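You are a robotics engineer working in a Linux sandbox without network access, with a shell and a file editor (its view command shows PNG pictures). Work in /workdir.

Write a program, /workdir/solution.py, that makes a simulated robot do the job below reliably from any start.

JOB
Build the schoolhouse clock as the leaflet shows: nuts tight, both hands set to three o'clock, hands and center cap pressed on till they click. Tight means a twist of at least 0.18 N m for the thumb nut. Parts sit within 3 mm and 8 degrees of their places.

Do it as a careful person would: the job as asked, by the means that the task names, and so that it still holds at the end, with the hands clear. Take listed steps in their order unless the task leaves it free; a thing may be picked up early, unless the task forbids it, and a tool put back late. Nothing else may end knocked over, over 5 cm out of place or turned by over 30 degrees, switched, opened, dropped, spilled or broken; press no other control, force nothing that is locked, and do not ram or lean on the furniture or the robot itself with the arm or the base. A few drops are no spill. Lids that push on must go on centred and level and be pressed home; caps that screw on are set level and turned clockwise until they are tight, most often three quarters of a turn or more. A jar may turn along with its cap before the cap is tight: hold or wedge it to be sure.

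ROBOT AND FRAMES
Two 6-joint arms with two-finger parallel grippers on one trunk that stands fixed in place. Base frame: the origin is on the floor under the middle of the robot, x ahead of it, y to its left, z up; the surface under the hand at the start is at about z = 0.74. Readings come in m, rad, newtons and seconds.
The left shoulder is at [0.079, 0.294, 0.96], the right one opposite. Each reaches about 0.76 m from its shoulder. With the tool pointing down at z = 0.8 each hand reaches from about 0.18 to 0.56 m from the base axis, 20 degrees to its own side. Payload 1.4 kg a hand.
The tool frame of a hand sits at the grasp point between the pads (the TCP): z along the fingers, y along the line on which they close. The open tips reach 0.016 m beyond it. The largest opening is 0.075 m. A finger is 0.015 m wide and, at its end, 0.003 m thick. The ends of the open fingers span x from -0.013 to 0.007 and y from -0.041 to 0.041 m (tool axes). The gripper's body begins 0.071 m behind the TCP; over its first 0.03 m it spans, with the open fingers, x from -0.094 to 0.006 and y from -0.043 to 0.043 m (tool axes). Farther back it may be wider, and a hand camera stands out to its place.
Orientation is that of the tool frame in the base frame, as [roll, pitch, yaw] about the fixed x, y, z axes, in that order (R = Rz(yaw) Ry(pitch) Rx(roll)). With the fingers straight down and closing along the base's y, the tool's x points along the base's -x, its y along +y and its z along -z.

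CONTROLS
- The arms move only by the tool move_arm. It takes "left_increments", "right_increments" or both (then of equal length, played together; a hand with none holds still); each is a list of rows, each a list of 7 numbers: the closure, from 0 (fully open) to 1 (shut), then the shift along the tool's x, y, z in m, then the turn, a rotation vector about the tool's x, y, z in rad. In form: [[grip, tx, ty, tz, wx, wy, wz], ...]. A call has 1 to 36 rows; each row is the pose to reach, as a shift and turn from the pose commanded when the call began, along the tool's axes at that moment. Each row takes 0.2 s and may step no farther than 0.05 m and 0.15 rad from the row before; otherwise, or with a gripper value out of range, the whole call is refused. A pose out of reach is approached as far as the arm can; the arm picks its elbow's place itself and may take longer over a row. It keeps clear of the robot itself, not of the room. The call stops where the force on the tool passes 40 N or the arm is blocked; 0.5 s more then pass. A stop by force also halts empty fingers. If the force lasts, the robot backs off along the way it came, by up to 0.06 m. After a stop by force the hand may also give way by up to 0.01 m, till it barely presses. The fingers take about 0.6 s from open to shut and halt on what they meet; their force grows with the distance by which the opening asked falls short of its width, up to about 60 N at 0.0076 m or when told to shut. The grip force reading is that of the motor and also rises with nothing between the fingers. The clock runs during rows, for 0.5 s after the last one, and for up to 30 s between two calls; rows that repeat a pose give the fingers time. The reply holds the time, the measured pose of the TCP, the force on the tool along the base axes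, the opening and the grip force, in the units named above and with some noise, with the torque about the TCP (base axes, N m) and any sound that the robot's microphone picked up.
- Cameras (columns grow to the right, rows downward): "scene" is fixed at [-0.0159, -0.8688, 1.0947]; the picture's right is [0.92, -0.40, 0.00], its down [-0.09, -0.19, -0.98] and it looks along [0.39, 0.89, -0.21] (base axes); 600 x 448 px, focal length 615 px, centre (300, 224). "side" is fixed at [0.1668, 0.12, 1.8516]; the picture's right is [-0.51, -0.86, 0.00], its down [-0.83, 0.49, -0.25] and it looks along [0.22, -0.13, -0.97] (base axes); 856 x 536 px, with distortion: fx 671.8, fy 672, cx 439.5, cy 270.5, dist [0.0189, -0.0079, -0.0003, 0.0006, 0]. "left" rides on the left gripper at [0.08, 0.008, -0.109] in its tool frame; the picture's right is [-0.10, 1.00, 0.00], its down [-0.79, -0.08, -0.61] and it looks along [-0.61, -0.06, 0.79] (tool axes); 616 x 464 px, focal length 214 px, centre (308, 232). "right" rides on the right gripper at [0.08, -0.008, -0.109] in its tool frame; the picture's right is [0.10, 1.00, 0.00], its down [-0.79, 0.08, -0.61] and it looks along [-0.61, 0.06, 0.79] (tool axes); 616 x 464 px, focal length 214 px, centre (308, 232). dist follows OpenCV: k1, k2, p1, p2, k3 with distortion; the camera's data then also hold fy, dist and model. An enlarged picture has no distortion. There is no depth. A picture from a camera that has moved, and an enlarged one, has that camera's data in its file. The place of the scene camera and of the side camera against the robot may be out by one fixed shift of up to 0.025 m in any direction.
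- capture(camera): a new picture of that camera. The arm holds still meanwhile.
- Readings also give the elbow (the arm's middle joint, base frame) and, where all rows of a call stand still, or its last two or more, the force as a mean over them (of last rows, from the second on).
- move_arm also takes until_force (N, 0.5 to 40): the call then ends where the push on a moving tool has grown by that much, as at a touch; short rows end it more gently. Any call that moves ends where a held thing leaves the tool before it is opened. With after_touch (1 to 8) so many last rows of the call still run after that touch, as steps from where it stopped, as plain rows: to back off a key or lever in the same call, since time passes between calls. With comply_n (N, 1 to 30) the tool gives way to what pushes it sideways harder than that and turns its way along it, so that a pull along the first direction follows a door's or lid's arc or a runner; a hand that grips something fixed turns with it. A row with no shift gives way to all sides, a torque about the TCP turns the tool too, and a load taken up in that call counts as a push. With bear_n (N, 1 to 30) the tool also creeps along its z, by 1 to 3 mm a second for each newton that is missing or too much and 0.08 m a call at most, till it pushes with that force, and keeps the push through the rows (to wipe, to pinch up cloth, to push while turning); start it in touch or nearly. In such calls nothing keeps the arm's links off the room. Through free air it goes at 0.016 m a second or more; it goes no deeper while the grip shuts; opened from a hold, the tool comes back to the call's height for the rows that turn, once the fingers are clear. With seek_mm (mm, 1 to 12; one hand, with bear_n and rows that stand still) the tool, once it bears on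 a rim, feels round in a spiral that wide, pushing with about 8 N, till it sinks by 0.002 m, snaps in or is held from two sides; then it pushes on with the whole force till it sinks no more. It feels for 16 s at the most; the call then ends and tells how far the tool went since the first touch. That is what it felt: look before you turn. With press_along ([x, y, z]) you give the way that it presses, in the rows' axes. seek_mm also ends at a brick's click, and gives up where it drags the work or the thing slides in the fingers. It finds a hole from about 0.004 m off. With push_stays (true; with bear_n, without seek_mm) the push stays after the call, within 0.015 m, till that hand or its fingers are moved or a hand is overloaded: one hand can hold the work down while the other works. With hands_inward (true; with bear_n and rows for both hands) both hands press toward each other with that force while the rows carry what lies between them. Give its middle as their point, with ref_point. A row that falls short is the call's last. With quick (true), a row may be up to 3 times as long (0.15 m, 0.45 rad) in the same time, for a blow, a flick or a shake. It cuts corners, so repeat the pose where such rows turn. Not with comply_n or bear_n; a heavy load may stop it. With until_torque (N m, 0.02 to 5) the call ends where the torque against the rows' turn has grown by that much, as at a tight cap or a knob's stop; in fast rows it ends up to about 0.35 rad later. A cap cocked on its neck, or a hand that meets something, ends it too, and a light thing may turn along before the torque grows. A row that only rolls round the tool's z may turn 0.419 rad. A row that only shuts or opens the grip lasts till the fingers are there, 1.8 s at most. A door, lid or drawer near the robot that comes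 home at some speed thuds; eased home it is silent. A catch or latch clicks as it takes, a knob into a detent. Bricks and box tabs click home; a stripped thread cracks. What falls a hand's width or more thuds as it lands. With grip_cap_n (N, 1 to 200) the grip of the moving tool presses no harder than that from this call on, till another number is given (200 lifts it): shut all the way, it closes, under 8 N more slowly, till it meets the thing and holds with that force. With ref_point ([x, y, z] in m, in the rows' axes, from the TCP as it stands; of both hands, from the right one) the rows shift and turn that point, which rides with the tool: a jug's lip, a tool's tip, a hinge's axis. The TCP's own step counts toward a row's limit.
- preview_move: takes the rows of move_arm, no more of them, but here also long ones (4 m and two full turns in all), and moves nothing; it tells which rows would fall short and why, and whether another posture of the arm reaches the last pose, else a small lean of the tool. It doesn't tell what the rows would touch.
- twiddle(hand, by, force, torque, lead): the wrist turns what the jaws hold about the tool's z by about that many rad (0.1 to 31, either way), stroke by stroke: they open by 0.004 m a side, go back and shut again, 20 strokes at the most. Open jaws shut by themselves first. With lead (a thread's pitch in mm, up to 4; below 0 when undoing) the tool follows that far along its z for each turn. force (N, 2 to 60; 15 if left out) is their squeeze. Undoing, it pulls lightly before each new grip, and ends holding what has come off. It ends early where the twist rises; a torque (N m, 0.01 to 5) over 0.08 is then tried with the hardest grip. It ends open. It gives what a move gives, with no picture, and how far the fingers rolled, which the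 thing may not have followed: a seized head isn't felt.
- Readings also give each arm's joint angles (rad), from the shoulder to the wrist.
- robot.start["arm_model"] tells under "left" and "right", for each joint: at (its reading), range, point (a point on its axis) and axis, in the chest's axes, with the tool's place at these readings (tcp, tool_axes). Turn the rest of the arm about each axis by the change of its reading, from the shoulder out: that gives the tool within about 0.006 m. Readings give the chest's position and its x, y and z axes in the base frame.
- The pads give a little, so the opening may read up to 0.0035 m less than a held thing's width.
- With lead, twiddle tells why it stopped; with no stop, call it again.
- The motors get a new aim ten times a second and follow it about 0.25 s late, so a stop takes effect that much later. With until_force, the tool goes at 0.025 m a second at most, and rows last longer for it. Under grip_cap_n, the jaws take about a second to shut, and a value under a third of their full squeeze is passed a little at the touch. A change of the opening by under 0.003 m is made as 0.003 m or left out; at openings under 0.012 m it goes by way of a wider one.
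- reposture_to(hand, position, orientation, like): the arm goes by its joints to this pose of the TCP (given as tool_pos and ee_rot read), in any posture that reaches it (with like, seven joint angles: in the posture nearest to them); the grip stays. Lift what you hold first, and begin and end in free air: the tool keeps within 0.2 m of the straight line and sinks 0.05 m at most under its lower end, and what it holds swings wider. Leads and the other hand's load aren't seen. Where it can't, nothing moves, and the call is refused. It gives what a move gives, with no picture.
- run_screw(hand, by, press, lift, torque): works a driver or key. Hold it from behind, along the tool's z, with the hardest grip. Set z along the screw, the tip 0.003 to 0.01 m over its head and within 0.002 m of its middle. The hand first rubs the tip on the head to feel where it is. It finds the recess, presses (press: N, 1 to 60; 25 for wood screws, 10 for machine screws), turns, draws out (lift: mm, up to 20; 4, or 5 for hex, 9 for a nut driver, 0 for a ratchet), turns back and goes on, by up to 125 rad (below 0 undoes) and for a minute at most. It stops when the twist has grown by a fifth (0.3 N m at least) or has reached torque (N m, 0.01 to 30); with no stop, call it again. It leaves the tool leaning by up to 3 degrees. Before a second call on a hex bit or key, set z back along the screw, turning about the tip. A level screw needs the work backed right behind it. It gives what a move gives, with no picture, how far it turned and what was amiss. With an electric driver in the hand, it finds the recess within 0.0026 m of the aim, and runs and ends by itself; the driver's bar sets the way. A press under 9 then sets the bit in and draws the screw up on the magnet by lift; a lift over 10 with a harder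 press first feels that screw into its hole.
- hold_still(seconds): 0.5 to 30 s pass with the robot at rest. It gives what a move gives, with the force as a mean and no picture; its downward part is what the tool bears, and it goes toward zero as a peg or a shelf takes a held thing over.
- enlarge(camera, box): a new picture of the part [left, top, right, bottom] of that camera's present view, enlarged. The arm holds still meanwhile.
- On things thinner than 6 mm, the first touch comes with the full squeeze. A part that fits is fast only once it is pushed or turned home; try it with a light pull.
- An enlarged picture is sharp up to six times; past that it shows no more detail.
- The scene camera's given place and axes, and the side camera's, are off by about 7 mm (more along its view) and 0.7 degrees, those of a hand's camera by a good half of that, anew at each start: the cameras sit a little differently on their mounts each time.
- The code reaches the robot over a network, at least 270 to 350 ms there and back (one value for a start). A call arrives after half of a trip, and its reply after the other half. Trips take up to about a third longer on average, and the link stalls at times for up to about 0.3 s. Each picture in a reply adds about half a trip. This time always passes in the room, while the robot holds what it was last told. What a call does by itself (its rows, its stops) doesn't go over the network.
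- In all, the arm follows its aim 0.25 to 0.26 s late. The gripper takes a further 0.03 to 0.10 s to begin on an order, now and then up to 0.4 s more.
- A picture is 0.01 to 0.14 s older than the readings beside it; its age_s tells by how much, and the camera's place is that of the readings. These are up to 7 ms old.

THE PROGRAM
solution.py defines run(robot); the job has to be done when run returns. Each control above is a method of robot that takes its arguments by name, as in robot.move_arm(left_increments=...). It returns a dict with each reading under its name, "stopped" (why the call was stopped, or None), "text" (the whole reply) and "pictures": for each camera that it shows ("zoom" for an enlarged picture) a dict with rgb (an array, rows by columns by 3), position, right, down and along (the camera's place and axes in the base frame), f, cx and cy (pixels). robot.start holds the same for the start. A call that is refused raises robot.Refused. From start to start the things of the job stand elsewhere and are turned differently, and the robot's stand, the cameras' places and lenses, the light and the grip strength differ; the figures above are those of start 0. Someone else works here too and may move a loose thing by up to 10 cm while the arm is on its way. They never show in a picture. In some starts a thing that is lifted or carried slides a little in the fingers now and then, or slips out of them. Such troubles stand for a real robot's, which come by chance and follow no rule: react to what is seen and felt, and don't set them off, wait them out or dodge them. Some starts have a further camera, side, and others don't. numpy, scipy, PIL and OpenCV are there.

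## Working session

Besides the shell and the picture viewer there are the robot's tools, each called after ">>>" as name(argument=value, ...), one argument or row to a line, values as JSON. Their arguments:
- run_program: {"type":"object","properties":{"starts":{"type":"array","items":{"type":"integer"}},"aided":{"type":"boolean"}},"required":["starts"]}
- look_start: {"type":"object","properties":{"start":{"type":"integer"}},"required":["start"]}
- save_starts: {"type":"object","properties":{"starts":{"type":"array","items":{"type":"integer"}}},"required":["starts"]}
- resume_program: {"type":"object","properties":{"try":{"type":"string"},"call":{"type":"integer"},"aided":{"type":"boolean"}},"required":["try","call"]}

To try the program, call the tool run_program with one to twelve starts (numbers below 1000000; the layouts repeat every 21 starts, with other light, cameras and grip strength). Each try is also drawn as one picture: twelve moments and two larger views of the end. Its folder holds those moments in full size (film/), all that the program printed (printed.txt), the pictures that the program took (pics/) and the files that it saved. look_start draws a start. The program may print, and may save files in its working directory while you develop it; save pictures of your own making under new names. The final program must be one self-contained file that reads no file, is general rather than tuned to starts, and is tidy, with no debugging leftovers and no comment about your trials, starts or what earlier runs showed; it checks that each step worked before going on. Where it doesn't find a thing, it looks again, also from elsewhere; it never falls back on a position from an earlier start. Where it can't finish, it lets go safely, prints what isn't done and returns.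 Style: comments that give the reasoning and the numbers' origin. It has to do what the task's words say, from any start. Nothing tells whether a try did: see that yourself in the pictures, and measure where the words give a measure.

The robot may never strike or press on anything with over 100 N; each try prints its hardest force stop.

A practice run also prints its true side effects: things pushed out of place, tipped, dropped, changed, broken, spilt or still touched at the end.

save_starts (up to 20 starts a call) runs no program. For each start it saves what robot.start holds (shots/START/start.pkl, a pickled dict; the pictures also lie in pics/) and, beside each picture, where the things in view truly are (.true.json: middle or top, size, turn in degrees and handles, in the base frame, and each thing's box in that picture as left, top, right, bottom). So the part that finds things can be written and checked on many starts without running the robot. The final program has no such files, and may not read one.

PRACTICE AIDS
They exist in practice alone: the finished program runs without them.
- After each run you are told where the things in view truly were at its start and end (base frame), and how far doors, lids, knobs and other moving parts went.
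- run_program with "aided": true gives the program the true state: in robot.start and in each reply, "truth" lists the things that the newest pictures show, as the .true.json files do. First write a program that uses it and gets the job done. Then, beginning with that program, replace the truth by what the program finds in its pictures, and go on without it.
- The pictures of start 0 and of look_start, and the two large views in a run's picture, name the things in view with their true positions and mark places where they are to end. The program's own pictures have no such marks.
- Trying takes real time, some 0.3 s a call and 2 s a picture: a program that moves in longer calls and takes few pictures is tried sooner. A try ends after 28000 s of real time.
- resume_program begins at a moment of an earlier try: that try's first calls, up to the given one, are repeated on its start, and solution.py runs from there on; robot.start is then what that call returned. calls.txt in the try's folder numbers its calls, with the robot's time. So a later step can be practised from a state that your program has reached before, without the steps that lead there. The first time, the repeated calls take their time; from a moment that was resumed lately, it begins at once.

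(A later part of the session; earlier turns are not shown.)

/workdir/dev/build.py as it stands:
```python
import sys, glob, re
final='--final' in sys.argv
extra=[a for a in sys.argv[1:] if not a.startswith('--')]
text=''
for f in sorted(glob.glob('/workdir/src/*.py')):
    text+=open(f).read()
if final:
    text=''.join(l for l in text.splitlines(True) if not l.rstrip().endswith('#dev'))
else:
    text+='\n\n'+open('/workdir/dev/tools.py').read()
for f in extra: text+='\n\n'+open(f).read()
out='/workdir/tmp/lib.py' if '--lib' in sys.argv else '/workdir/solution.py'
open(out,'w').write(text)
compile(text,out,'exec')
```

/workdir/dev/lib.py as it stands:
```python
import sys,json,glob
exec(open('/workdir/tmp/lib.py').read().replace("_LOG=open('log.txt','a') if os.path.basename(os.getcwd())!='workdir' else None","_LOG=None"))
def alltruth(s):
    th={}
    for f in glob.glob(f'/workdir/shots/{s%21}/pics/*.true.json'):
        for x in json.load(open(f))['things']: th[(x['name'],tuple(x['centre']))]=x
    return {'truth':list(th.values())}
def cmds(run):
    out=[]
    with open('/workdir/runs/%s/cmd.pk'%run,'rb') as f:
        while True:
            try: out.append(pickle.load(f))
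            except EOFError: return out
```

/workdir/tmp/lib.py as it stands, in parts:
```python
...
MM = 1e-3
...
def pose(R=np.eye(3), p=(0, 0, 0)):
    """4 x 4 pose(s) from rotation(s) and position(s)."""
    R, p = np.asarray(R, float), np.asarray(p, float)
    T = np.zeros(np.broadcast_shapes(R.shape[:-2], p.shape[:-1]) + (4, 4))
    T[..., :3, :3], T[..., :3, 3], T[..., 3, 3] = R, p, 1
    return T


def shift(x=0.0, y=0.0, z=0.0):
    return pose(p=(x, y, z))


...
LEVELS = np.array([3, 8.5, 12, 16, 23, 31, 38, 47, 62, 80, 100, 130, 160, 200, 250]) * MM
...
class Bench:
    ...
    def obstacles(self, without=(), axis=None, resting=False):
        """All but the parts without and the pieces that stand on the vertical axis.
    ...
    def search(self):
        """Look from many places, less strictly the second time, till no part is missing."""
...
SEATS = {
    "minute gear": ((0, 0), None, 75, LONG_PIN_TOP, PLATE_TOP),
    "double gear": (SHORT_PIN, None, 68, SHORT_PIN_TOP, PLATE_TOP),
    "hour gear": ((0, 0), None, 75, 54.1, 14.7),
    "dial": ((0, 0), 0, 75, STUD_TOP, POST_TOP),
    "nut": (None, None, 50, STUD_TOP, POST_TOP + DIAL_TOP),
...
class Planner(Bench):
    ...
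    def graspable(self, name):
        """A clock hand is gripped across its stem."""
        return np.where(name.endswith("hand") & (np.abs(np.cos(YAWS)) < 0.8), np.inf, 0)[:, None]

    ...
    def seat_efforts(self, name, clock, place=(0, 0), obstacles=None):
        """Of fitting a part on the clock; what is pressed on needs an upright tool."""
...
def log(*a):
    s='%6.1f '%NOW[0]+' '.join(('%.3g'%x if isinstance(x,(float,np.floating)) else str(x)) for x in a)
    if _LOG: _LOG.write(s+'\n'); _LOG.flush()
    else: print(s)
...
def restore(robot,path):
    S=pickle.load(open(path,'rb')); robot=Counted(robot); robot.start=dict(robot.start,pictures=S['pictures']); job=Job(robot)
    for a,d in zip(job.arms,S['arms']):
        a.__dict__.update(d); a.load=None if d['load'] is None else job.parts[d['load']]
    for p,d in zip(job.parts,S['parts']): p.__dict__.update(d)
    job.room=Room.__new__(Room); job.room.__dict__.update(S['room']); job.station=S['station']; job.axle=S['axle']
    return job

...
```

```bash
cd /workdir && sed -n 150,196p runs/045_start99/log.txt | cut -c1-170; echo; sed -n 140,192p runs/045_start104/log.txt | cut -c1-170; cat dev/dryall.sh; grep -n "def slide_home" -A22 dev/sol_041.py; grep -n "def visit" -A16 dev/sol_041.py
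```

```text
 269.1    close in [-0.45 -0.07  0.44]
 270.3 grip double gear 13.2
 271.8 load double gear 0.952 0.76 13.2 change [ 0.18 -0.15  0.15  0.1   0.07  0.53] in tool [10.48 -0.04 22.83]
 271.8 go left 1 2 [431.81 -94.53 833.85   8.39 139.55  -3.1 ]
 275.1 clock 0.868 [402.64 -92.55 743.81  -0.06  -0.07  -6.76]
 275.1 load double gear 0.957 0.963 13.2 change [ 0.02 -0.01 -0.01  0.02  0.09  0.13] in tool [10.47 -0.05 22.86]
 279.1    at [2.28 1.33] 51.4 0 push 0 [-1.1, 2.4, -0.8] 
 280.8    at [ 5.1  -1.11] 40.8 0 push 0 [0.3, -1.1, -0.8] 
 282.4    at [3.27 0.6 ] 28.8 0 push 0 [1.2, -0.6, -0.4] 
 282.4 clock 0.878 [402.46 -93.18 743.92  -0.1   -0.06  -6.88]
 282.4   tipped? 0.761 0.778 [-0.03  0.01  0.02 -0.03  0.05 24.21]
 282.4 load double gear 0.761 0.749 13.2 change [-0.03  0.    0.01 -0.02  0.03 12.22] in tool [10.48 -0.06 22.83]
 286.2    at [-3.11  2.58] 14 0 push 2 [-0.8, 2.3, 0.9] 
 286.2 CAUGHT double gear 1 [-3.11  2.58] in tool [2.4  2.59]
 287.7    at [-1.85  3.52] 12.7 0 push 2 [0.0, -0.4, 3.3] 
 289.1    at [-1.96  3.3 ] 12.4 0 push 2.3 [0.0, -0.8, 4.1] 
 290.4    at [-0.99  1.77] 15.7 0 push 0 [0.5, -1.5, -0.3] 
 291.9    at [-1.83  2.19] 12.7 0 push 2.6 [-0.8, 0.8, 3.7] 
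 293.1    at [-0.76  2.82] 13.7 0 push 0 [-0.5, -0.1, 0.4] 
 294.6    at [-1.23  2.83] 12.3 0 push 2.9 [-0.9, -0.5, 4.3] 
 295.8    at [-0.87  2.23] 13.6 0 push 0 [1.9, -3.6, -0.3] 
 297.3    at [-2.05  1.63] 12 0 push 3.2 [-0.3, 1.4, 3.7] 
 298.5    at [-0.63  2.48] 13.7 0 push 0 [-0.1, 0.6, -1.2] 
 299.9    at [-1.88  2.17] 12 0 push 3.5 [-1.8, 2.5, 3.7] 
 301.2    at [-0.14  2.69] 13.4 0 push 0 [-0.2, -0.1, 0.6] 
 302.8    at [-1.35  2.32] 11.9 0 push 3.8 [0.4, -1.7, 5.5] 
 304.1    at [-0.99  1.63] 13.7 0 push 0 [0.4, 0.4, -0.2] 
 305.7    at [-1.91  1.51] 11.8 0 push 4.1 [-0.7, -0.7, 5.6] 
 307.0    at [0.09 3.01] 13.4 0 push 0 [0.0, 0.7, -1.2] 
 308.7    at [-1.16  2.33] 11.8 0 push 4.4 [1.2, -1.0, 5.0] 
 309.9    at [-0.81  1.88] 13.5 0 push 0 [1.5, -2.3, 0.7] 
 311.6    at [-1.91  1.93] 11.5 0 push 4.7 [0.2, 0.4, 5.2] 
 312.9    at [-1.01  1.83] 13.3 0 push 0 [0.0, 0.2, -0.9] 
 314.6    at [-1.96  1.78] 11.7 0 push 5 [-1.1, 1.9, 4.7] 
 315.9    at [0.34 2.44] 13 0 push 0 [0.1, 1.1, -0.8] 
 317.5    at [-1.7   1.48] 11.3 0 push 5.3 [-2.7, 2.1, 5.8] 
 318.8    at [-1.09  0.86] 13 0 push 0 [-1.1, 2.1, 1.4] 
 320.4    at [-2.25  0.59] 11.2 0 push 5.6 [-0.3, 1.1, 6.9] 
 321.7    at [-0.45  1.29] 14.2 0 push 0 [1.8, -2.5, -1.4] 
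 323.3    at [-2.26  1.71] 11.3 0 push 5.9 [-0.5, 0.6, 6.5] 
 323.3 TROUBLE the double gear does not go down
 329.4 go left 1 4.54 [ 212.85  252.72 1000.     26.9   177.98    0.  ]
 333.7 TROUBLE the double gear cannot be reached on the clock
 336.9 TROUBLE the double gear cannot be reached on the clock
 340.2 TROUBLE the double gear cannot be reached on the clock
 343.4 TROUBLE the double gear cannot be reached on the clock

 205.0 PICK hour gear left 5.24 0
 205.0 go right 1 3.4 [ 220. -300. 1000.    0.  180.    0.]
 210.4 go left 1 5 [308.16 -25.08 810.5   78.83 161.82   0.  ]
 214.3 locate hour gear 0.958 [303.01 -29.09 744.48  -0.34   0.03  19.04] moved [-5.15 -4.01  4.48]
 216.9 locate hour gear 0.933 [303.14 -28.91 744.65  -0.58   0.02  19.1 ] moved [0.13 0.18 0.17]
 219.7    close in [-0.4   0.96 -0.38]
 220.9 grip hour gear 19.8
 222.4 load hour gear 1 0.899 19.8 change [-0.22  0.19  0.24 -0.1   0.08  0.19] in tool [-0.86 -0.15 24.37]
 222.4 go left 3 2 [ 401.18   91.55  840.3  -119.44 -134.24   -0.34]
 227.1 clock 0.927 [403.01  88.51 742.46  -0.12  -0.1  -98.67]
 227.1 load hour gear 0.904 0.91 19.8 change [ 0.03 -0.    0.07 -0.1   0.05  0.05] in tool [-0.87 -0.12 24.3 ]
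 231.1    at [0.79 0.04] 62.3 0 push 0 [-2.2, 2.1, 0.0] 
 232.8    at [-0.2 -0.8] 59 0 push 0 [-2.4, 2.1, -0.6] 
 232.8 clock 0.937 [402.1   88.36 742.51  -0.17  -0.11 -98.64]
 232.8 load hour gear 0.921 0.921 19.8 change [ 0.02 -0.02 -0.02 -0.1   0.03 -0.  ] in tool [-0.9  -0.11 24.32]
 236.4    at [0.15 0.04] 46.8 0 push 2 [2.8, -2.7, -0.9] 
 236.4 CAUGHT hour gear 1 [0.15 0.04] in tool [-0.15  0.  ]
 238.0    at [0.68 1.06] 45.5 0 push 0 [0.4, -0.2, 5.6] 
 239.4    at [-0.04 -1.08] 46.4 0 push 0 [-0.2, 0.1, -0.2] 
 240.8    at [1.06 0.14] 40.5 0 push 2 [-1.7, 0.4, -0.2] 
 242.4    at [0.2 0.5] 39.6 0 push 0 [-1.7, 0.0, 5.5] 
 243.7    at [-0.49  0.31] 39.9 0 push 0 [-0.5, 0.0, 1.0] 
 245.1    at [0.22 0.92] 38 0 push 2.3 [-2.8, 1.6, 0.4] 
 246.8    at [0.61 0.3 ] 24.1 0 push 0 [-1.8, 0.6, 0.1] 
 248.4    at [-0.31  1.01] 22.8 0 push 0 [-0.9, 0.9, 1.8] 
 249.9    at [-0.35  0.74] 22.5 0 push 2.6 [-1.7, 0.4, 3.4] 
 251.6    at [-0.06  0.6 ] 22.8 0 push 0 [-0.9, 1.2, 0.6] 
 253.0    at [-0.34  0.74] 22.4 0 push 2.9 [-0.6, -0.1, 4.3] 
 254.6    at [-0.64  0.86] 22.7 0 push 0 [-1.9, 0.2, 2.1] 
 256.2    at [0.62 0.42] 22.5 0 push 3.2 [-2.4, 1.1, 4.5] 
 257.8    at [0.46 0.84] 22.4 0 push 0 [0.7, -1.0, 0.8] 
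 259.5    at [1.38 0.91] 21.9 0 push 3.5 [1.2, -2.1, 6.5] 
 261.1    at [0.68 1.35] 22.4 0 push 0 [3.0, -1.7, 2.7] 
 262.6    at [-0.04  2.26] 21.8 0 push 3.8 [1.6, -1.6, 5.7] 
 264.3    at [-0.56  2.03] 22.6 0 push 0 [-0.6, -0.4, 1.7] 
 265.7    at [-0.38  2.2 ] 21.5 0 push 4.1 [0.8, -1.4, 6.6] 
 267.4    at [-0.56  2.16] 22.1 0 push 0 [0.3, -0.1, 0.9] 
 269.3    at [-2.17 -0.54] 21.7 0 push 4.4 [-0.5, 0.8, 5.3] 
 270.9    at [-2.99 -0.51] 22.4 0 push 0 [-1.9, 2.3, 1.2] 
 272.6    at [-0.85 -1.69] 20.7 0 push 4.7 [-1.2, 0.8, 3.9] 
 274.2    at [-0.17  0.55] 20.3 0 push 5 [-0.1, 0.6, 5.6] 
 276.1    at [-1.41  4.  ] 19.4 0 push 5.3 [1.4, -0.7, 6.5] 
 277.4    at [-3.27  0.83] 20.2 0 push 0 [0.1, 0.5, -0.9] 
 278.8    at [-3.47  1.11] 19.1 0 push 5.6 [-4.2, 3.2, 6.1] 
 280.1    at [-2.98  0.59] 20.7 0 push 0 [2.6, -1.1, -0.8] 
 281.6    at [-2.24  0.16] 19.2 0 push 5.9 [-1.8, 1.5, 5.5] 
 281.6 TROUBLE the hour gear does not go down
 287.8 go left 1 2 [ 220.  300. 1000.    0.  180.    0.]
 292.2 TROUBLE the hour gear cannot be reached on the clock
 295.4 TROUBLE the hour gear cannot be reached on the clock
 298.6 TROUBLE the hour gear cannot be reached on the clock
 301.8 TROUBLE the hour gear cannot be reached on the clock
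#!/bin/bash
cd /workdir; python3 dev/build.py --lib; ls ${@:-runs/037*/cp-1.pkl runs/036*/cp-1.pkl} | OMP_NUM_THREADS=1 xargs -P 2 -n 3 python3 dev/dry.py
1786:    def slide_home(self):
1787-        """Lower a gear or the dial, and wiggle it where teeth meet end on or it jams."""
1788-        self.descend(self.final + 4)
1789-        pitch = 0.2 if LOOKS[self.part.name][2] else 0.02
1790-        for turn in (0, 0.5, 1, 1.5, 0.5, -0.5, -1, -1.5, 0, 1, 2, 0, -2, 0):
1791-            self.move([max(self.height - 4, self.final - 1)] * 2, 2, turn * pitch)
1792-            if self.height < self.final + 1.8:
1793-                return
1794-        raise Trouble(f"the {self.part.name} does not go down")
1795-
1796-    def press(self):
1797-        """Push harder and harder till the click, but not till the fingers slide (25 N)."""
1798-        level = max(self.height, self.final)
1799-        for push in np.arange(4, 20, 1.5):
1800-            self.move([level], push)
1801-            # The arm gives 0.14 mm to the newton more than its motors tell.
1802-            if self.arm.snaps > self.snaps or self.height + 0.14 * push < self.final - 1.5:
1803-                break
1804-
1805-
1806-class Builder(Planner):
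1807-
1808-    axle = np.zeros(2)
2045:    def visit(self, part):
2046-        """Bring a hand over a part that is on the clock; gives the arm and a grasp."""
2047-        efforts = self.seat_efforts(part.name, self.back.pose) + self.graspable(part.name)
2048-        if not np.isfinite(efforts.min()):
2049-            raise Trouble(f"the {part.name} cannot be reached on the clock")
2050-        a, yaw, tilt = least(efforts)
2051-        arm, H = self.arms[a], grasp(part.name, YAWS[yaw], TILTS[tilt])
2052-        _, turn, hover, _, final = SEATS[part.name]
2053-        self.come_over(arm, pose(about(2, turn or 0), part.seat[:3, 3]) @ H, (hover - final) * MM,
2054-                       opening_for(part.name))
2055-        return arm, H
2056-
2057-    def take_again(self, part):
2058-        """Grip a part that is on its pin, but too high or turned wrong."""
2059-        arm, H = self.visit(part)
2060-        turn = SEATS[part.name][1]
2061-        T = part.seat @ self.see_fitted(arm, part)
```

```bash
cd /workdir && cat src/b_models.py; cat src/d_arm.py
```

```text
# ------------------------------------------------------------------ shapes
# A shape is a list of convex pieces (corner points, material), bottom first,
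# so that painting them in order gives the view from above.  Sizes are in mm,
# measured in enlarged pictures of the kit.  The origin is under the bore; on
# the back and the dial +y is twelve o'clock and +x three o'clock.

def circle(diameter, z, centre=(0, 0), corners=48):
    a = np.arange(corners) * 2 * np.pi / corners
    r = diameter / 2 * (1 + (np.pi / corners) ** 2 / 3)     # same mean radius
    return np.c_[centre[0] + r * np.cos(a), centre[1] + r * np.sin(a),
                 np.full(corners, z)] * MM


def cylinder(diameter, z0, z1, chamfer=0.0, centre=(0, 0)):
    return np.vstack([circle(diameter, z0, centre), circle(diameter, z1 - chamfer, centre),
                      circle(diameter - 2 * chamfer, z1, centre)])


def prism(corners, z0, z1):
    return np.array([(x, y, z) for z in (z0, z1) for x, y in corners]) * MM


def wheel(teeth, root, tip, widths, height):
    """The root disc and the teeth; widths are at a tooth's foot, middle, tip."""
    radii = (root / 2 - 0.5, (root + tip) / 4, tip / 2)
    tooth = prism([(r, s * w / 2) for r, w in zip(radii, widths) for s in (-1, 1)], 0, height)
    return [tooth @ about(2, 2 * np.pi * k / teeth) for k in range(teeth)] + [
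        cylinder(root, 0, height)]


def clock_hand(hub, stem, neck, barb, tip):
    """An arrow along x: the widths of hub, stem and barb, and where stem and tip end."""
    return [prism([(x, s * stem / 2) for x in (hub / 2 - 2, neck) for s in (-1, 1)], 0, 2.65),
            prism([(neck, -barb / 2), (tip, 0), (neck, barb / 2)], 0, 2.65),
            cylinder(hub, 0, 8.3, 0.55)]


def coloured(pieces, material):
    return [(piece, material) for piece in pieces]


def moved(shape, T):
    return [(apply(T, piece), material) for piece, material in shape]


POSTS = ((0, 84.7), (57.5, -57.5), (-57.5, -57.5))
SHORT_PIN = (32.25, 0)
PLATE_TOP, POST_TOP, STUD_TOP, SHORT_PIN_TOP, LONG_PIN_TOP = 8.1, 24.2, 34.8, 23.4, 61.2
DIAL_TOP = 4.0

BACK_PLATE = coloured([prism([(-72.2, -72.3), (72.2, -72.3), (72.2, 63.6), (-72.2, 63.6)],
                             0, PLATE_TOP),
                       prism([(-78.3, 63.6), (78.3, 63.6), (0, 114.4)], 0, PLATE_TOP)], "wood")
BACK_POSTS = [(cylinder(15.9, PLATE_TOP, POST_TOP, 0, c), "post") for c in POSTS]
STUDS = [(cylinder(6, POST_TOP, STUD_TOP, 0.9, c), "steel") for c in POSTS]
PINS = [(cylinder(4.9, PLATE_TOP, SHORT_PIN_TOP, 0.8, SHORT_PIN), "steel"),
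        (cylinder(5.9, PLATE_TOP, LONG_PIN_TOP, 0.9), "steel")]

SHAPES = {
    "back": BACK_PLATE + BACK_POSTS + STUDS + PINS,
    "minute gear": coloured(wheel(10, 12.2, 18.85, (2.2, 2.4, 0.7), 6.6)
                            + [cylinder(11.9, 6.6, 38), cylinder(9.8, 38, 45.95)], "yellow"),
    "double gear": coloured(wheel(30, 44.65, 51.15, (3.7, 2.45, 0.8), 6.05)
                            + [cylinder(13, 6, 15)], "green"),
    "hour gear": coloured(wheel(32, 47.8, 54.35, (3.7, 2.45, 0.85), 6.05)
                          + [cylinder(21, 6, 22), cylinder(18.1, 22, 30.5, 0.5)], "blue"),
    "dial": [(prism([(-72.6, -72.6), (72.6, -72.6), (72.6, 62.2), (-72.6, 62.2)],
                    DIAL_TOP, DIAL_TOP), "red"),
             (prism([(-81.2, 62.2), (81.2, 62.2), (0, 114.9)], DIAL_TOP, DIAL_TOP), "roof"),
             # The printed face is a little taller than wide.
             (circle(126.8, DIAL_TOP, (0, -0.2)) * (1, 1.0334, 1), "yellow"),
             (circle(122.2, DIAL_TOP, (0, -0.2)) * (1, 1.0334, 1), "white"),
             (cylinder(50, DIAL_TOP, 12), "unseen")],
    "nut": [(cylinder(25.9, 0, 10, 0.4), "dark")],
    "hour hand": coloured(clock_hand(27, 9.05, 26.35, 14.95, 39.3), "red"),
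    "minute hand": coloured(clock_hand(19.95, 6.3, 44.55, 12.25, 57.4), "blue"),
    "cap": [(cylinder(17.1, 0, 10.4, 2.0), "yellow")],
}

# What stands out of the dial once the gears are on, in the back's frame.  The
# hour gear's tube is blue on blue there and shows no edge.
AXLE = [(cylinder(18.1, 36.6, 45, 0.5), "unseen"),
        (cylinder(11.9, 45, 46.1), "yellow"), (cylinder(9.8, 46.1, 54.05), "yellow"),
        (cylinder(5.9, 54.05, LONG_PIN_TOP, 0.9), "unseen")]

TIP_Z = 0.016      # the fingers' ends, along the tool's z


def finger_shape(opening):
    """Both fingers and the gripper's body, in the tool frame."""
    shape = []
    for side in (-1, 1):
        def section(z, rear, front_thickness, rear_thickness):
            x, y = 6.5 + 0.0094 * (16 - z), opening / MM / 2 + 0.028 * (16 - z)
            return [(x, side * y, z), (x, side * (y + front_thickness), z),
                    (rear, side * y, z), (rear, side * (y + rear_thickness), z)]
        end, knee = section(16, -6.0, 2.96, 2.96), section(-10.2, -28.0, 6.73, 6.73)
        middle = section(-30, -41.6, 14.2, 11.4)
        root = section(-50, -94, 24, 24) + section(-71, -94, 27, 27)
        shape += [(np.array(end + knee) * MM, "dark"), (np.array(knee + middle) * MM, "dark"),
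                  (np.array(middle + root) * MM, "unseen")]
    body = [(x, y) for x in (-94, 7) for y in (-52, 52)]
    return shape + [(prism(body, -101, -68), "unseen"),
                    (cylinder(84, -150, -101, 0, (-44, 0)), "unseen")]


# --------------------------------------------------------------------- arm

TABLE = 0.74
# Friction makes each joint trail its aim by this much (rad, measured by small moves
# to and fro); the shoulder's grows by 0.028 for each metre of the hand's lever.
SLACK = np.array([5, 4, 8, 6.5, 3.5, 6.5]) * 1e-3
# N m per rad by which a joint is held off its aim (measured by pushing on the table).
STIFFNESS = np.array([80, 80, 80, 10, 10, 10])
# What the motors' readings miss: six joint offsets (rad), then the bending
# (rad per m of lever under the hand's weight) of joints two to five.  These are
# only the priors of the calibration, sized to the arm's stated 2 to 6 degrees.
FLAWS = np.array([0, -0.02, 0, 0, 0, 0, 0.025, 0.01, 0.12, 0.06])
FLAWS_SIGMA = np.array([0.015, 0.02, 0.03, 0.04, 0.04, 0.05, 0.03, 0.05, 0.06, 0.08])
HAND_CENTRE = np.array([-0.04, 0, -0.12])
FULL_OPENING = 0.075
HOME = (0.16, 0, 0.26)     # radius, tilt and height of a waiting hand


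def camera_pose(picture):
    axes = np.array([picture["right"], picture["down"], picture["along"]], float).T
    return pose(Rotation.from_matrix(axes).as_matrix(), picture["position"])


def view_of(picture, T):
    return View(np.asarray(picture["rgb"], np.float32), picture["f"],
                (picture["cx"] - 0.5, picture["cy"] - 0.5), T)


def between(A, B, step=0.03, turn=0.12):
    """Evenly spaced poses on the straight way from A (left out) to B."""
    way = twist(inv(A) @ B)
    n = max(1, int(np.ceil(max(norm(way[:3]) / step, norm(way[3:]) / turn))))
    return [A @ untwist(way * k / n) for k in range(1, n + 1)]


class Arm:
    """One arm.  Poses passed in are true ones; aims and readings are the motors'."""

    def __init__(self, robot, side):
        self.robot, self.side = robot, side
        self.base = np.array([0.06, 0.3 if side == "left" else -0.3, 0.96])
        self.partner = None        # the other arm
        self.home = outlook(self, 0.35, *HOME)      # where it waits
        self.flaws = FLAWS.copy()
        self.sag = np.zeros(6)     # by how much the joints rest short of their aim here
        self.opening = FULL_OPENING
        self.load = None           # the part in the fingers
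        self.held = None           # its pose in the tool frame
        self.grasp = None          # the tool's pose on it, as that was planned
        self.snaps = 0             # how many clicks have been heard
        self.astray = False        # after a stop, the robot's aim is not known exactly
        self.note(robot.start)
        self.aim = self.reading
        self.mount = inv(self.reading) @ camera_pose(robot.start["pictures"][side])
        self.balance = white_balance(robot.start["pictures"][side]["rgb"])

    def call(self, control, **arguments):
        """Use one of the robot's controls, and listen for clicks."""
        try:
            reply = getattr(self.robot, control)(**arguments)
        except self.robot.Refused as refusal:
            raise Trouble(f"{control} was refused: {refusal}") from refusal
        self.snaps += "snap" in reply["text"]
        return reply

    def note(self, reply):
        """Take over the readings of a reply."""
        self.reply = reply
        self.reading = pose(Rotation.from_euler("xyz", reply[self.side + "_ee_rot"]).as_matrix(),
                            reply[self.side + "_tool_pos"])
        self.width = reply[self.side + "_gripper_width"]

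    def joints(self, T):
        return inverse(self.base, T)[0]

    def joint_room(self, T):
        """How far (rad) the joints are from their ends at true pose(s) T."""
        q = self.joints(T) - self.flaws[:6]
        return np.minimum(q - LOWEST, HIGHEST - q).min(-1)

    def azimuth(self, point):
        return np.arctan2(point[1] - self.base[1], point[0] - self.base[0])

    def levers(self, q):
        """How far (m) the hand's weight hangs out from joints two to five."""
        elbow = q[1] + q[2] - np.pi / 2
        pitch = elbow + q[3] - np.pi / 2
        hand = (apply(forward(self.base, q), HAND_CENTRE) - self.base) @ about(2, q[0])
        joints = np.cumsum([0.02, UPPER_ARM * np.sin(q[1]), (about(1, elbow) @ FOREARM)[0]])
        return np.r_[hand[0] - joints, -hand[1] * np.cos(pitch)]

    def errors(self, q, flaws):
        """By how much the true joint angles exceed the readings q."""
        return flaws[:6] + np.r_[0, flaws[6:] * self.levers(q), 0]

    def actual(self, reading):
        """Where the tool truly is when the motors read this pose."""
        q = self.joints(reading)
        return forward(self.base, q + self.errors(q, self.flaws))

    def nominal(self, T):
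        """What the motors read when the tool truly is at T."""
        q = true = self.joints(T)
        for _ in range(3):
            q = true - self.errors(q, self.flaws)
        return forward(self.base, q)

    @property
    def tool(self):
        return self.actual(self.reading)

    def play(self, aims, opening=None, **options):
        """Run through the aims, in as few calls as the limits on rows allow."""
        if opening is not None:
            self.opening = opening
        grip = float(np.clip(1 - self.opening / FULL_OPENING, 0, 1))
        turn = 0.40 if options.get("quick") else 0.14      # the limits are 0.45 and 0.15
        steps = []
        for T in aims:
            steps += between(steps[-1] if steps else self.aim, T, 0.045, turn)
        while steps:
            rows = [np.zeros(6)]
            for T in steps[:36]:
                row = twist(inv(self.aim) @ T)
                if norm(row[3:] - rows[-1][3:]) > np.pi:         # past half a turn
                    row[3:] *= 1 - 2 * np.pi / norm(row[3:])
                if norm(row[3:] - rows[-1][3:]) > 1.06 * turn or norm(row[3:]) > 4.2:
                    break
                rows.append(row)
            steps = steps[len(rows) - 1:]
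            self.note(self.call("move_arm", **options, **{
                self.side + "_increments": [[grip, *map(float, row)] for row in rows[1:]]}))
            record("play", self, options, rows[1:])  #dev
            short = re.search(r"out of reach[^\n]*?row (\d+)", self.reply["text"])
            if self.reply["stopped"]:      # the robot then aims both arms where they are
                for arm in (self, self.partner):
                    arm.note(self.reply)
                    arm.aim, arm.astray = arm.reading, True
                raise Trouble(f"the {self.side} arm was stopped: {self.reply['stopped']}")
            self.aim = self.aim @ untwist(rows[int(short.group(1)) - 1 if short else -1])
            if short:
                self.astray = True
                raise Trouble(f"the {self.side} arm fell short")

    def reset_aim(self):
        """Rows are steps from the robot's last aim; this is the one call that sets it outright."""
        self.aim = self.reading
        self.note(self.call("reposture_to", hand=self.side,
                            position=self.reply[self.side + "_tool_pos"],
                            orientation=self.reply[self.side + "_ee_rot"],
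                            like=self.reply[self.side + "_joint angles"]))
        self.astray = False

    def route(self, stops, pace=1.0):
        """Aims by way of these poses: evenly by the joints, the height on straight lines."""
        aims = [self.aim]
        for B in map(self.nominal, stops):
            A = aims[-1]
            a, b = self.joints(A), self.joints(B)
            n = 2 + int(max(norm(B[:3, 3] - A[:3, 3]) / 0.03, norm(b - a) / 0.12) / pace)
            for t in (1 - np.cos(np.arange(1, n + 1) * np.pi / n)) / 2:
                T = forward(self.base, a + t * (b - a))
                T[2, 3] = A[2, 3] + t * (B[2, 3] - A[2, 3])
                q = np.clip(self.joints(T), LOWEST + 0.01, HIGHEST - 0.01)
                aims.append(forward(self.base, q))
        return aims[1:]

    def travel(self, stops, opening=None, pace=1.0):
        """Go through free air by way of these poses."""
        self.play(self.route(stops, pace), opening)
        self.sag = np.zeros(6)
        if norm((self.aim - self.reading)[:3, 3]) > 0.035:      # it trails by 0.02 at most
            self.astray = True
            raise Trouble(f"the {self.side} arm did not arrive")

    def bend(self, q, push):
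        """How far beyond q the joints must aim to push down with this force."""
        z = [forward(self.base, q + d)[2, 3] for d in np.eye(7, 6) * 1e-5]
        return -push * (np.array(z[:6]) - z[6]) / 1e-5 / STIFFNESS

    def follow(self, poses, opening=None, push=0.0, **options):
        """Run through true poses, each joint led by its slack so that none lags.

        push (N, one for all poses or one each) is kept up after the last pose.
        """
        q = np.array([self.joints(self.nominal(T)) for T in poses])
        q = q + [self.bend(a, n) for a, n in zip(q, np.broadcast_to(push, len(q)))]
        steps = np.diff(q, axis=0, prepend=[self.joints(self.reading)])
        slack = SLACK + (0, 0.028 * self.levers(q[-1])[0], 0, 0, 0, 0)
        lead = slack * np.tanh(steps / (0.3 * max(0.1, 1 / len(q)) * slack))
        self.play([forward(self.base, a + self.sag) for a in np.vstack([q + lead, q[-1:]])],
                  opening, **options)

    def glide(self, T, step=0.01):
        """Go straight to T."""
        self.follow(between(self.tool, T, step))

    def settle(self, T, step=0.01):
        """Glide through free air; half of the miss is taken for sag, the rest for chance."""
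        self.glide(T, step)
        self.sag = self.sag + 0.5 * (self.joints(self.nominal(T)) - self.joints(self.reading))

    def ease(self):
        """Stop pushing."""
        self.play(between(self.aim, self.reading, 0.012))

    def above(self, T, height):
        """The pose this much over T, drawn in or leaning where the arm needs that."""
        T = shift(z=height) @ T
        while inverse(self.base, T)[1] < 0.012:
            T = shift(*about(2, self.azimuth(T[:3, 3])) @ (-0.003, 0, 0)) @ T
        q = self.joints(T)
        q[3] = min(q[3], HIGHEST[3] + self.flaws[3] - 0.07)
        return forward(self.base, q)

    def rise(self, height):
        self.glide(self.above(self.tool, height), 0.012)

    def holds(self, part):
        """Whether the opening suits the part; the pads give by up to 3.5 mm."""
        return abs(self.width - GRIPS[part.name][0] * MM) < 0.005

    def tool_for(self, T):
        """The tool pose that brings the load to T; a round one need not be turned for it."""
        if self.load is None or self.load.name in ROUND:
            T = T @ spin(yaw_of(self.grasp @ self.held))
        return T @ inv(self.held)

    def set_fingers(self, opening):
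        self.play([self.aim], opening)

    def look(self, points=None, margin=1.25):
        """A picture of the hand's camera, enlarged round the points if any are given."""
        T = self.tool @ self.mount
        if points is None:
            reply, name = self.call("capture", camera=self.side), self.side
        else:
            whole = view_of(self.robot.start["pictures"][self.side], T)
            size = np.array([whole.width, whole.height])
            uv = whole.pixels(points)
            half = size / 2 * np.clip((np.ptp(uv, axis=0) / size).max() * margin, 1 / 6, 1)
            middle = np.clip((uv.min(0) + uv.max(0)) / 2, half, size - half)
            box = [int(x) for x in np.r_[middle - half, middle + half]]
            reply, name = self.call("enlarge", camera=self.side, box=box), "zoom"
        view = view_of(reply["pictures"][name], T)
        view.rgb = view.rgb * self.balance
        view.hide(finger_shape(self.width), self.tool)
        return view
```

```bash
cd /workdir && cat dev/dry.py | head -40; python3 dev/build.py --lib; cat > tmp/v.py <<'E'
exec(open('/workdir/dev/lib.py').read())
class R:
    Refused=Exception
def load(run,k,s):
    r=R(); r.start=pickle.load(open(f'/workdir/shots/{s%21}/start.pkl','rb'))
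    return restore(r,f'/workdir/runs/{run}_start{s}/cp{k}.pkl')
for s,k,name in ((99,1,'double gear'),(104,2,'hour gear')):
    job=load('045',k,s)
    part=[p for p in job.parts if p.name==name][0]
    print('before',job.seat_efforts(name,job.back.pose).min())
    place,turn,_,_,final=SEATS[name]
    part.pose=None; part.seat=shift(*np.r_[place,final]*MM)
    print('after',job.seat_efforts(name,job.back.pose).min(), job.graspable(name).min())
    T=job.back.pose@part.seat
    print('excl',job.seat_efforts(name,job.back.pose,obstacles=job.obstacles([part],T[:3,3],True)).min())
print(LEVELS)
E
python3 tmp/v.py; grep -n "TROUBLE" runs/041_start64/log.txt runs/041_start66/log.txt
```

```text
# planner dry run: python3 dev/dry.py [-v] files...
exec(open('/workdir/dev/lib.py').read())
VERB='-v' in sys.argv
_log=log; out=[]
def log(*a):
    if VERB: _log(*a)
    if a[0]=='station': out.append('st(%.2f,%.2f) c%.1f n%.2f f%.2f'%(*a[1],a[2],a[3],a[4]))
    if a[0]=='go' and -1e9<a[3]<-8: 
        arm,poses,room,needed,ob,op,pts=job.why; k=np.argmin(room-needed); c,r=hand_balls(op); P=np.vstack([apply(poses[k],c),pts[k]]); rr=np.r_[r,np.zeros(len(pts[k]))]
        d=ob.distance(arm,P)-rr; b=np.argmin(d)
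        out.append('\n   !go%.0f [%d/%d room %.0f need %.0f ball %s at %s d %.0f ends %.0f %.0f wall %s]\n  '%(a[3],k,len(poses),room[k]*1e3,needed[k]*1e3,(c[b]*1e3).round() if b<len(c) else 'load',(P[b]*1e3).round(),d[b]*1e3,room[0]*1e3,room[-1]*1e3,ob.room.ends)+' end%s'%(poses[-1][:3,3]*1e3).round())
def checkpoint(*a): pass
class R: start=pickle.load(open('/workdir/shots/0/start.pkl','rb'))
SH={'minute gear':'mg','double gear':'dg','hour gear':'hg','dial':'D','nut':'n','hour hand':'hh','minute hand':'mh','cap':'c','back':'B'}
def put_at(arm,T): arm.reading=arm.aim=arm.nominal(T)
def travel(arm,stops,opening=None,pace=1):
    put_at(arm,stops[-1])
    if opening is not None: arm.width=arm.opening=opening
Arm.travel=travel
class Dry(Job):
    def pick(s,arm,part,yaw,tilt):
        H=grasp(part.name,yaw,tilt); s.rest(arm.partner); s.go(arm,shift(z=headroom(part.name)+.01)@part.pose@H,opening_for(part.name))
        put_at(arm,shift(z=.022)@part.pose@H); arm.load,arm.grasp,arm.held,part.pose=part,H,inv(H),None; arm.width=GRIPS[part.name][0]*MM
        out.append('%s:%s%d'%(SH[part.name],arm.side[0].upper(),round(tilt*10)))
    def drag(s,part,arm,opening,T,way):
        s.rest(arm.partner); s.go(arm,shift(z=.03)@T,opening); put_at(arm,shift(*way)@shift(z=.03)@T)
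        part.pose=shift(*way*(.55 if part.name in LARGE else .85-.008/norm(way)))@part.pose; out.append('%s:%sdrag%.0f'%(SH[part.name],arm.side[0].upper(),norm(way)*1e3))
    def put(s,arm,T):
        s.go(arm,arm.tool_for(shift(z=.025)@T)); p=arm.load; put_at(arm,arm.tool_for(shift(z=headroom(p.name))@T)); p.pose=T; arm.load=None; out[-1]+='>'
    def fit_part(s,part):
        place,turn,hover,_,final=SEATS[part.name]
        arm,yaw,tilt,more=s.prepare(part,s.seat_efforts(part.name,s.back.pose)); s.pick(arm,part,yaw,tilt)
        F=Fitting(s,arm,part,place,(turn or 0)+more); s.go(arm,F.goal(hover)); part.seat=shift(*np.r_[place,final]*MM)@spin(F.turn); arm.load=None; part.done=True
    def slide_clock(s,clock): out.append('TURN%d'%np.degrees(wrap(yaw_of(clock)-yaw_of(s.back.pose)))); s.back.pose=clock
    def hold_down(s,arm,T): s.rest(arm.partner); s.go(arm,shift(z=.025)@s.back.pose@T,0); out.append('gap%.0f'%(s.best_gap*1e3))
    def start_nut(s,F): s.go(F.arm,F.goal(F.hover)); F.part.seat=shift(*np.r_[F.place,28]*MM); F.arm.load=None
    def screw_down(s,*a): pass
    def let_go(s,*a): pass
    def see_clock(s,*a): pass
    def inspect(s,arm,part): part.done=True
before 0.17011959027518225
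after 0.4430441041722801 0.0
excl 0.17011959027518225
before 0.03504872366651915
after 0.4440408993654361 0.0
excl 0.03504872366651915
[0.   0.01 0.01 0.02 0.02 0.03 0.04 0.05 0.06 0.08 0.1  0.13 0.16 0.2  0.25]
runs/041_start64/log.txt:172: 371.6 TROUBLE the hour gear does not go down
runs/041_start66/log.txt:218: 408.3 TROUBLE the hour gear does not go down
```

```bash
cd /workdir && cat > tmp/v.py <<'E'
exec(open('/workdir/dev/lib.py').read())
class R:
    Refused=Exception
def load(run,k,s):
    r=R(); r.start=pickle.load(open(f'/workdir/shots/{s%21}/start.pkl','rb'))
    return restore(r,f'/workdir/runs/{run}_start{s}/cp{k}.pkl')
for s,k,name in ((99,1,'double gear'),(104,2,'hour gear')):
  for z in (738,740,742.5,743.9,746):
    job=load('045',k,s)
    part=[p for p in job.parts if p.name==name][0]
    z0=job.back.pose[2,3]; job.back.pose[2,3]=z*MM
    b=job.seat_efforts(name,job.back.pose).min()
    place,turn,_,_,final=SEATS[name]
    part.pose=None; part.seat=shift(*np.r_[place,final]*MM)
    T=job.back.pose@part.seat
    print(s,z0,z,'before',b,'after',job.seat_efforts(name,job.back.pose).min(),'excl',job.seat_efforts(name,job.back.pose,obstacles=job.obstacles([part],T[:3,3],True)).min())
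print(LEVELS*1e3)
E
python3 tmp/v.py; sed -n 1,30p src/f_room.py; for f in runs/045_start*/log.txt runs/041_start*/log.txt; do grep " clock " $f | awk '{gsub(/\[/," "); print $6}' | sort -n | sed -n '1p;$p' | tr '\n' ' '; echo -n " | "; done
```

```text
99 0.7416623094655845 738 before 0.01980813868228733 after 0.4430441041722801 excl 0.01980813868228733
99 0.7416623094655845 740 before 0.01980813868228733 after 0.4430441041722801 excl 0.01980813868228733
99 0.7416623094655845 742.5 before 0.17011959027518225 after 1.1168693946519932 excl 0.17011959027518225
99 0.7416623094655845 743.9 before 0.5558827607647238 after 1.1168693946519932 excl 0.5558827607647238
99 0.7416623094655845 746 before 0.5558827607647238 after 1.1168693946519932 excl 0.5558827607647238
104 0.74092525907036 738 before 0.023102808090302622 after 0.4389735295911982 excl 0.023102808090302622
104 0.74092525907036 740 before 0.03504872366651915 after 0.4440408993654361 excl 0.03504872366651915
104 0.74092525907036 742.5 before 0.20960640213483364 after inf excl 0.20960640213483364
104 0.74092525907036 743.9 before 0.20960640213483364 after inf excl 0.20960640213483364
104 0.74092525907036 746 before 0.20960640213483364 after inf excl 0.20960640213483364
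[  3.    8.5  12.   16.   23.   31.   38.   47.   62.   80.  100.  130.  160.  200.  250. ]


# -------------------------------------------------------------------- room
# The table is mapped on a grid.  Nothing is known about things that are not
# of the kit, except that the bare table does not show where they stand.

CELL = 0.003
GRID_CORNER = np.array([-0.09, -0.72])
GRID = GRID_CORNER + CELL * np.indices((340, 480)).transpose(1, 2, 0)
# Heights are rounded up to these; the low ones are those of the kit's parts.
LEVELS = np.array([3, 8.5, 12, 16, 23, 31, 38, 47, 62, 80, 100, 130, 160, 200, 250]) * MM


def cell(points):
    """Grid indices of points."""
    index = np.round((np.asarray(points)[..., :2] - GRID_CORNER) / CELL).astype(int)
    index = np.clip(index, 0, np.array(GRID.shape[:2]) - 1)
    return index[..., 0], index[..., 1]


def distance_to(mask):
    return CELL * cv2.distanceTransform((~mask).astype(np.uint8), cv2.DIST_L2, 5).clip(0, 999)


def heights_of(pieces):
    """A map of how high above the table these convex pieces stand."""
    heights = np.zeros(GRID.shape[:2], np.float32)
    for piece in sorted(pieces, key=lambda piece: piece[:, 2].max()):
        paint(heights, ((piece[:, :2] - GRID_CORNER) / CELL)[:, ::-1], piece[:, 2].max() - TABLE)
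    return heights
740.86 743.99  | 737.43 742.59  | 741.43 746.04  | 738.86 745.98  | 740.68 742.51  | 739.46 743.53  | 739.91 742.47  | 738.05 743.11  | 740.24 743.36  | 741.1 743.65  | 739.12 744.32  | 741.26 743.92  | 739.3 742.91  | 740.24 742.89  | 739.04 745.75  | 739.21 742.95  | 739.39 743.06  | 738.56 742.93  | 740.77 744.22  | 738.76 742.95  | 740.46 743.74  | 738.56 743.47  |  | 740.19 742.6  | 
```

```bash
cd /workdir && cat > tmp/g.py <<'E'
import glob,re
for name in ('double gear','hour gear','dial','minute gear'):
    print(name)
    for f in sorted(glob.glob('runs/04[0-5]_start*/log.txt')):
        L=open(f).read().split('\n')
        for i,l in enumerate(L):
            if 'CAUGHT '+name in l:
                hs=[]
                for m in L[i+1:]:
                    g=re.search(r' at \[.*?\] (\S+) \S+ push (\S+)',m)
                    if not g: break
                    hs.append(g.group(1)+('*' if float(g.group(2))>0 else ''))
                if sum(h.endswith('*') for h in hs)>1: print('  ',f[5:-8],' '.join(hs[:26]))
                else: print('.',end='')
    print()
E
python3 tmp/g.py
```

```text
double gear
   040_start41 14.3 14.1* 7.66*
   040_start43 13.9* 8.99*
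   040_start44 14.4 13.6* 8.05*
   040_start47 14.7 14.2* 9.16*
   040_start48 14.2 13.3* 8.3*
.   040_start57 12.8* 12.4* 11.5* 11.2* 9.13*
   040_start58 14.6 13.2* 7.33*
.   040_start60 14.8 14.3* 8.6*
.   041_start62 13.9 13.7* 9.68*
.   041_start64 15 13.8* 11.5* 10.2* 9.32*
.......   041_start73 12.8* 10* 8.87*
.   043_start64 13.7 12.9* 11.5* 10* 7.75*
.   043_start68 14.3 13.3* 8.88*
   043_start70 14.9 14.4* 13.5* 12.6* 8.05*
......   043_start85 14.8 14.3* 8.85*
.   044_start66 12.9 12.1* 9.09*
.....   045_start100 14.7 14.4* 8.31*
.   045_start102 13.1* 6.76*
.   045_start104 13.1* 9.95* 10.4 8.05*
.   045_start94 14.3 13.8* 8.76*
   045_start95 14.4 13.9* 8.05*
.   045_start97 14.7 14.3* 8.47*
.   045_start99 12.7* 12.4* 15.7 12.7* 13.7 12.3* 13.6 12* 13.7 12* 13.4 11.9* 13.7 11.8* 13.4 11.8* 13.5 11.5* 13.3 11.7* 13 11.3* 13 11.2* 14.2 11.3*

hour gear
   040_start41 36.4 36.3* 34.9* 26.2* 22.2* 19.6* 19.6* 17.9* 16.8* 14.4*
   040_start43 40.1 40.2* 40* 40.1* 40.1* 40.1* 40.1* 40.3* 40.1* 40.2* 32.6* 26.5* 24.4* 18.1* 15.3*
   040_start44 27.9 23 22.6* 20.2* 18.6* 18.3* 14.2*
   040_start47 39.7 39.9* 39.9* 30.7* 22.7* 15.1*
   040_start48 26.7 21.5 20.9* 18.9* 17.7* 16.1*
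...   040_start59 39.5 39.3* 39.2* 39.4* 39.6* 38.9* 38.4* 38.2* 34.6* 19.8* 17.2* 17.6* 17.4* 16.3*
   040_start60 39.8 39.9* 39.9* 36.7* 29* 22.7* 15.1*
.   041_start62 36.7 36.7* 35.7* 26.9* 22* 21* 20.9* 21* 21.5* 16.6* 15.2*
   041_start63 26.9 19.2 18.6* 16.9* 16.5* 16.7* 16.9* 17* 16.6* 16.4*
   041_start64 39.7 39.8* 39.5* 39.6* 39.6* 39.4* 39.6* 39.6* 39.7* 39.5* 39.5* 39.3* 39.5* 39.8* 38.5*
   041_start65 25.6 23.4 23.2* 22.4* 22* 22.1* 15.2*
   041_start66 40.1 40.1* 40.3* 40.2* 40* 40.1* 40* 39.9* 39.9* 40.1* 40* 40.2* 39.9* 40.2* 37.2*
   041_start67 29.4 23 22.5* 18.9* 14.3*
   041_start68 39.2 39.4* 30.7* 28.5* 24.6* 22.4* 22* 22.2* 22.3* 15.3*
   041_start69 26.9 22.1 21.6* 21.6* 14.8*
   041_start70 27.7 22.3 21.9* 15.3*
   041_start71 40.3 40.3* 40.4* 40* 28.8* 18.5* 17.2* 14.9*
   041_start73 26.4 21.6 20.8* 15*
   043_start63 43.3 46.2 45.6* 45.9 46.5 43.1* 42.3 43 33.6* 22 21.7 18.1* 16.3*
   043_start64 41.1 41.8 40.8* 33.2 32.4 35.1 32.7* 32.3 33.3 32.1* 31.8 33 23.4* 22.7 14.8*
   043_start66 40.7 42 39.7* 23.8 23.4 27.1 19.2* 14.7*
   043_start68 45.5 46.7 38.8* 24.2 23.1 17.4* 14.4*
   043_start70 42.9 42.8 40.2* 39.7 40.8 39.7* 37.9 40 38.2* 26 25.4 26.2 22.5* 22.6 21.8* 19.9 15.9*
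   043_start72 45.7 46.5 45.9* 45.6 46.8 41.2* 39.6 40.4 34.7* 34.3 35.5 28.1* 27.5 29.4 26* 25.9 26.6 25.3* 25.4 26.5 22.8* 22.3 15.9*
   043_start74 46.8 47.6 46.8* 46.6 47.9 40.9* 28.3 23.3 23.9 19.1* 18.9* 16.8* 15.2*
   043_start75 39.8 39.3 39.9 31* 19.1 14.1*
.   043_start81 45.4 47 45.3* 45.3 46.6 41.3* 39.4 40 29.5* 28.7 32.3 20.9* 15.1*
   043_start83 45.4 44.9 44.5* 44.1 48.3 42.5* 39.6 40.1 30.5* 19.9 18.6* 18.4* 17.5* 17.2* 17.4* 17* 16.6* 16.6* 16.6* 13.9*
   043_start85 39.9 42.2 39.5* 38.9 40.8 39.2* 39.1 40 39.2* 26.9 23.9 25.7 24.4* 22.2 18.7* 18.3* 14.7*
   044_start63 45.6 48.4 46* 45.8 47.3 40.2* 37.2 38.7 35.8* 26 23.4 24.5 17.6* 14.7*
   044_start66 45.7 48.9 45.7* 45.2 49.3 41.9* 41.1 42.9 41.3* 39.9 41.1 27.9* 20.2 19.6* 19.3* 19.1* 19.4* 18.4* 18.7* 18.2* 16.5* 16.2*
   044_start68 37.5 25.4 22.5 20.8* 15*
   044_start74 47.4 49.7 41.4* 39.6 40.3 32.3* 23.8 23.2 23.8 15*
   044_start75 46.9 49.2 41.3* 39.2 40 33.6* 24.2 24.1 26.3 22.2* 19 17.4* 15.9*
   044_start77 43.7 45.5 44.1* 43.7 44.9 40.2* 29.4 23.8 24.5 23.8* 24 27.4 23.6* 17.2 15.1*
   044_start85 46.6 48.2 45.9* 40.1 41.6 39.6* 39.1 39.7 38.8* 38.7 40.1 38.4* 38.3 39.9 28.3* 28.2 29.5 22.8* 19.2 15.8*
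   045_start100 37.6 27.6 23.8 25.2 22.3* 18.7 15*
   045_start101 37.6 36.8 37.5 37* 36.6 37.7 36.7* 36.7 40.6 36.4* 35.8 37.2 35.7* 26.1 25.7 26.6 13.9*
   045_start102 38.9 27.1 22.7 22.1* 22.8 19.2* 20.4 19.1* 23.6 19* 19.9 18.9* 20.1 18.3* 19.9 18.2* 19.6 18.2* 20 18.1* 20 17.9* 19.7 15.6*
   045_start103 44.7 45.4 44.9* 44.6 45.6 44.8* 44.5 45.1 44.6* 44.1 45 44.1* 43.7 45.5 39.7* 26.7 23.9 24.8 15.7*
   045_start104 45.5 46.4 40.5* 39.6 39.9 38* 24.1 22.8 22.5* 22.8 22.4* 22.7 22.5* 22.4 21.9* 22.4 21.8* 22.6 21.5* 22.1 21.7* 22.4 20.7* 20.3* 19.4* 20.2
   045_start93 39.8 42.3 30.2* 16.5 14.3*
.   045_start95 45.7 48.1 46* 45.5 46.3 40.7* 38.9 39.4 38.8* 38.5 40.2 38.6* 38.7 39.9 38.9* 38.7 39.7 35.2* 21.7 18.6 21.9 14.7*
   045_start96 38.7 26.4 22.7 22.1* 22.6 19.1* 20.2 14.4*
   045_start97 35 23.4 18.6 17.7* 17.6* 19.1 17.6* 18.4 17.3* 19.7 17.2* 18 14*
   045_start98 47.8 48 40.5* 28.3 20.5 18* 18.8 14.6*

dial
...................................................
minute gear
......   040_start54 57.2 57.4* 57.1* 57.2* 57.1* 57.1* 57.3* 57.3* 57.5* 57.5* 57.5* 57.1* 57.5* 57.5* 57.1*
....................   043_start70 43.2 34.6 28.9 31.4 26.1* 15.5 14.1 9.17*
....   043_start81 42.9 42.2 29.9* 18.4 11.6 7.13*
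...   044_start66 45.1 35 23.8 14.2 11.2* 10.2* 8.59*
.   044_start74 43.4 32.8 22 12.8 10.8* 7.85*
...............
```

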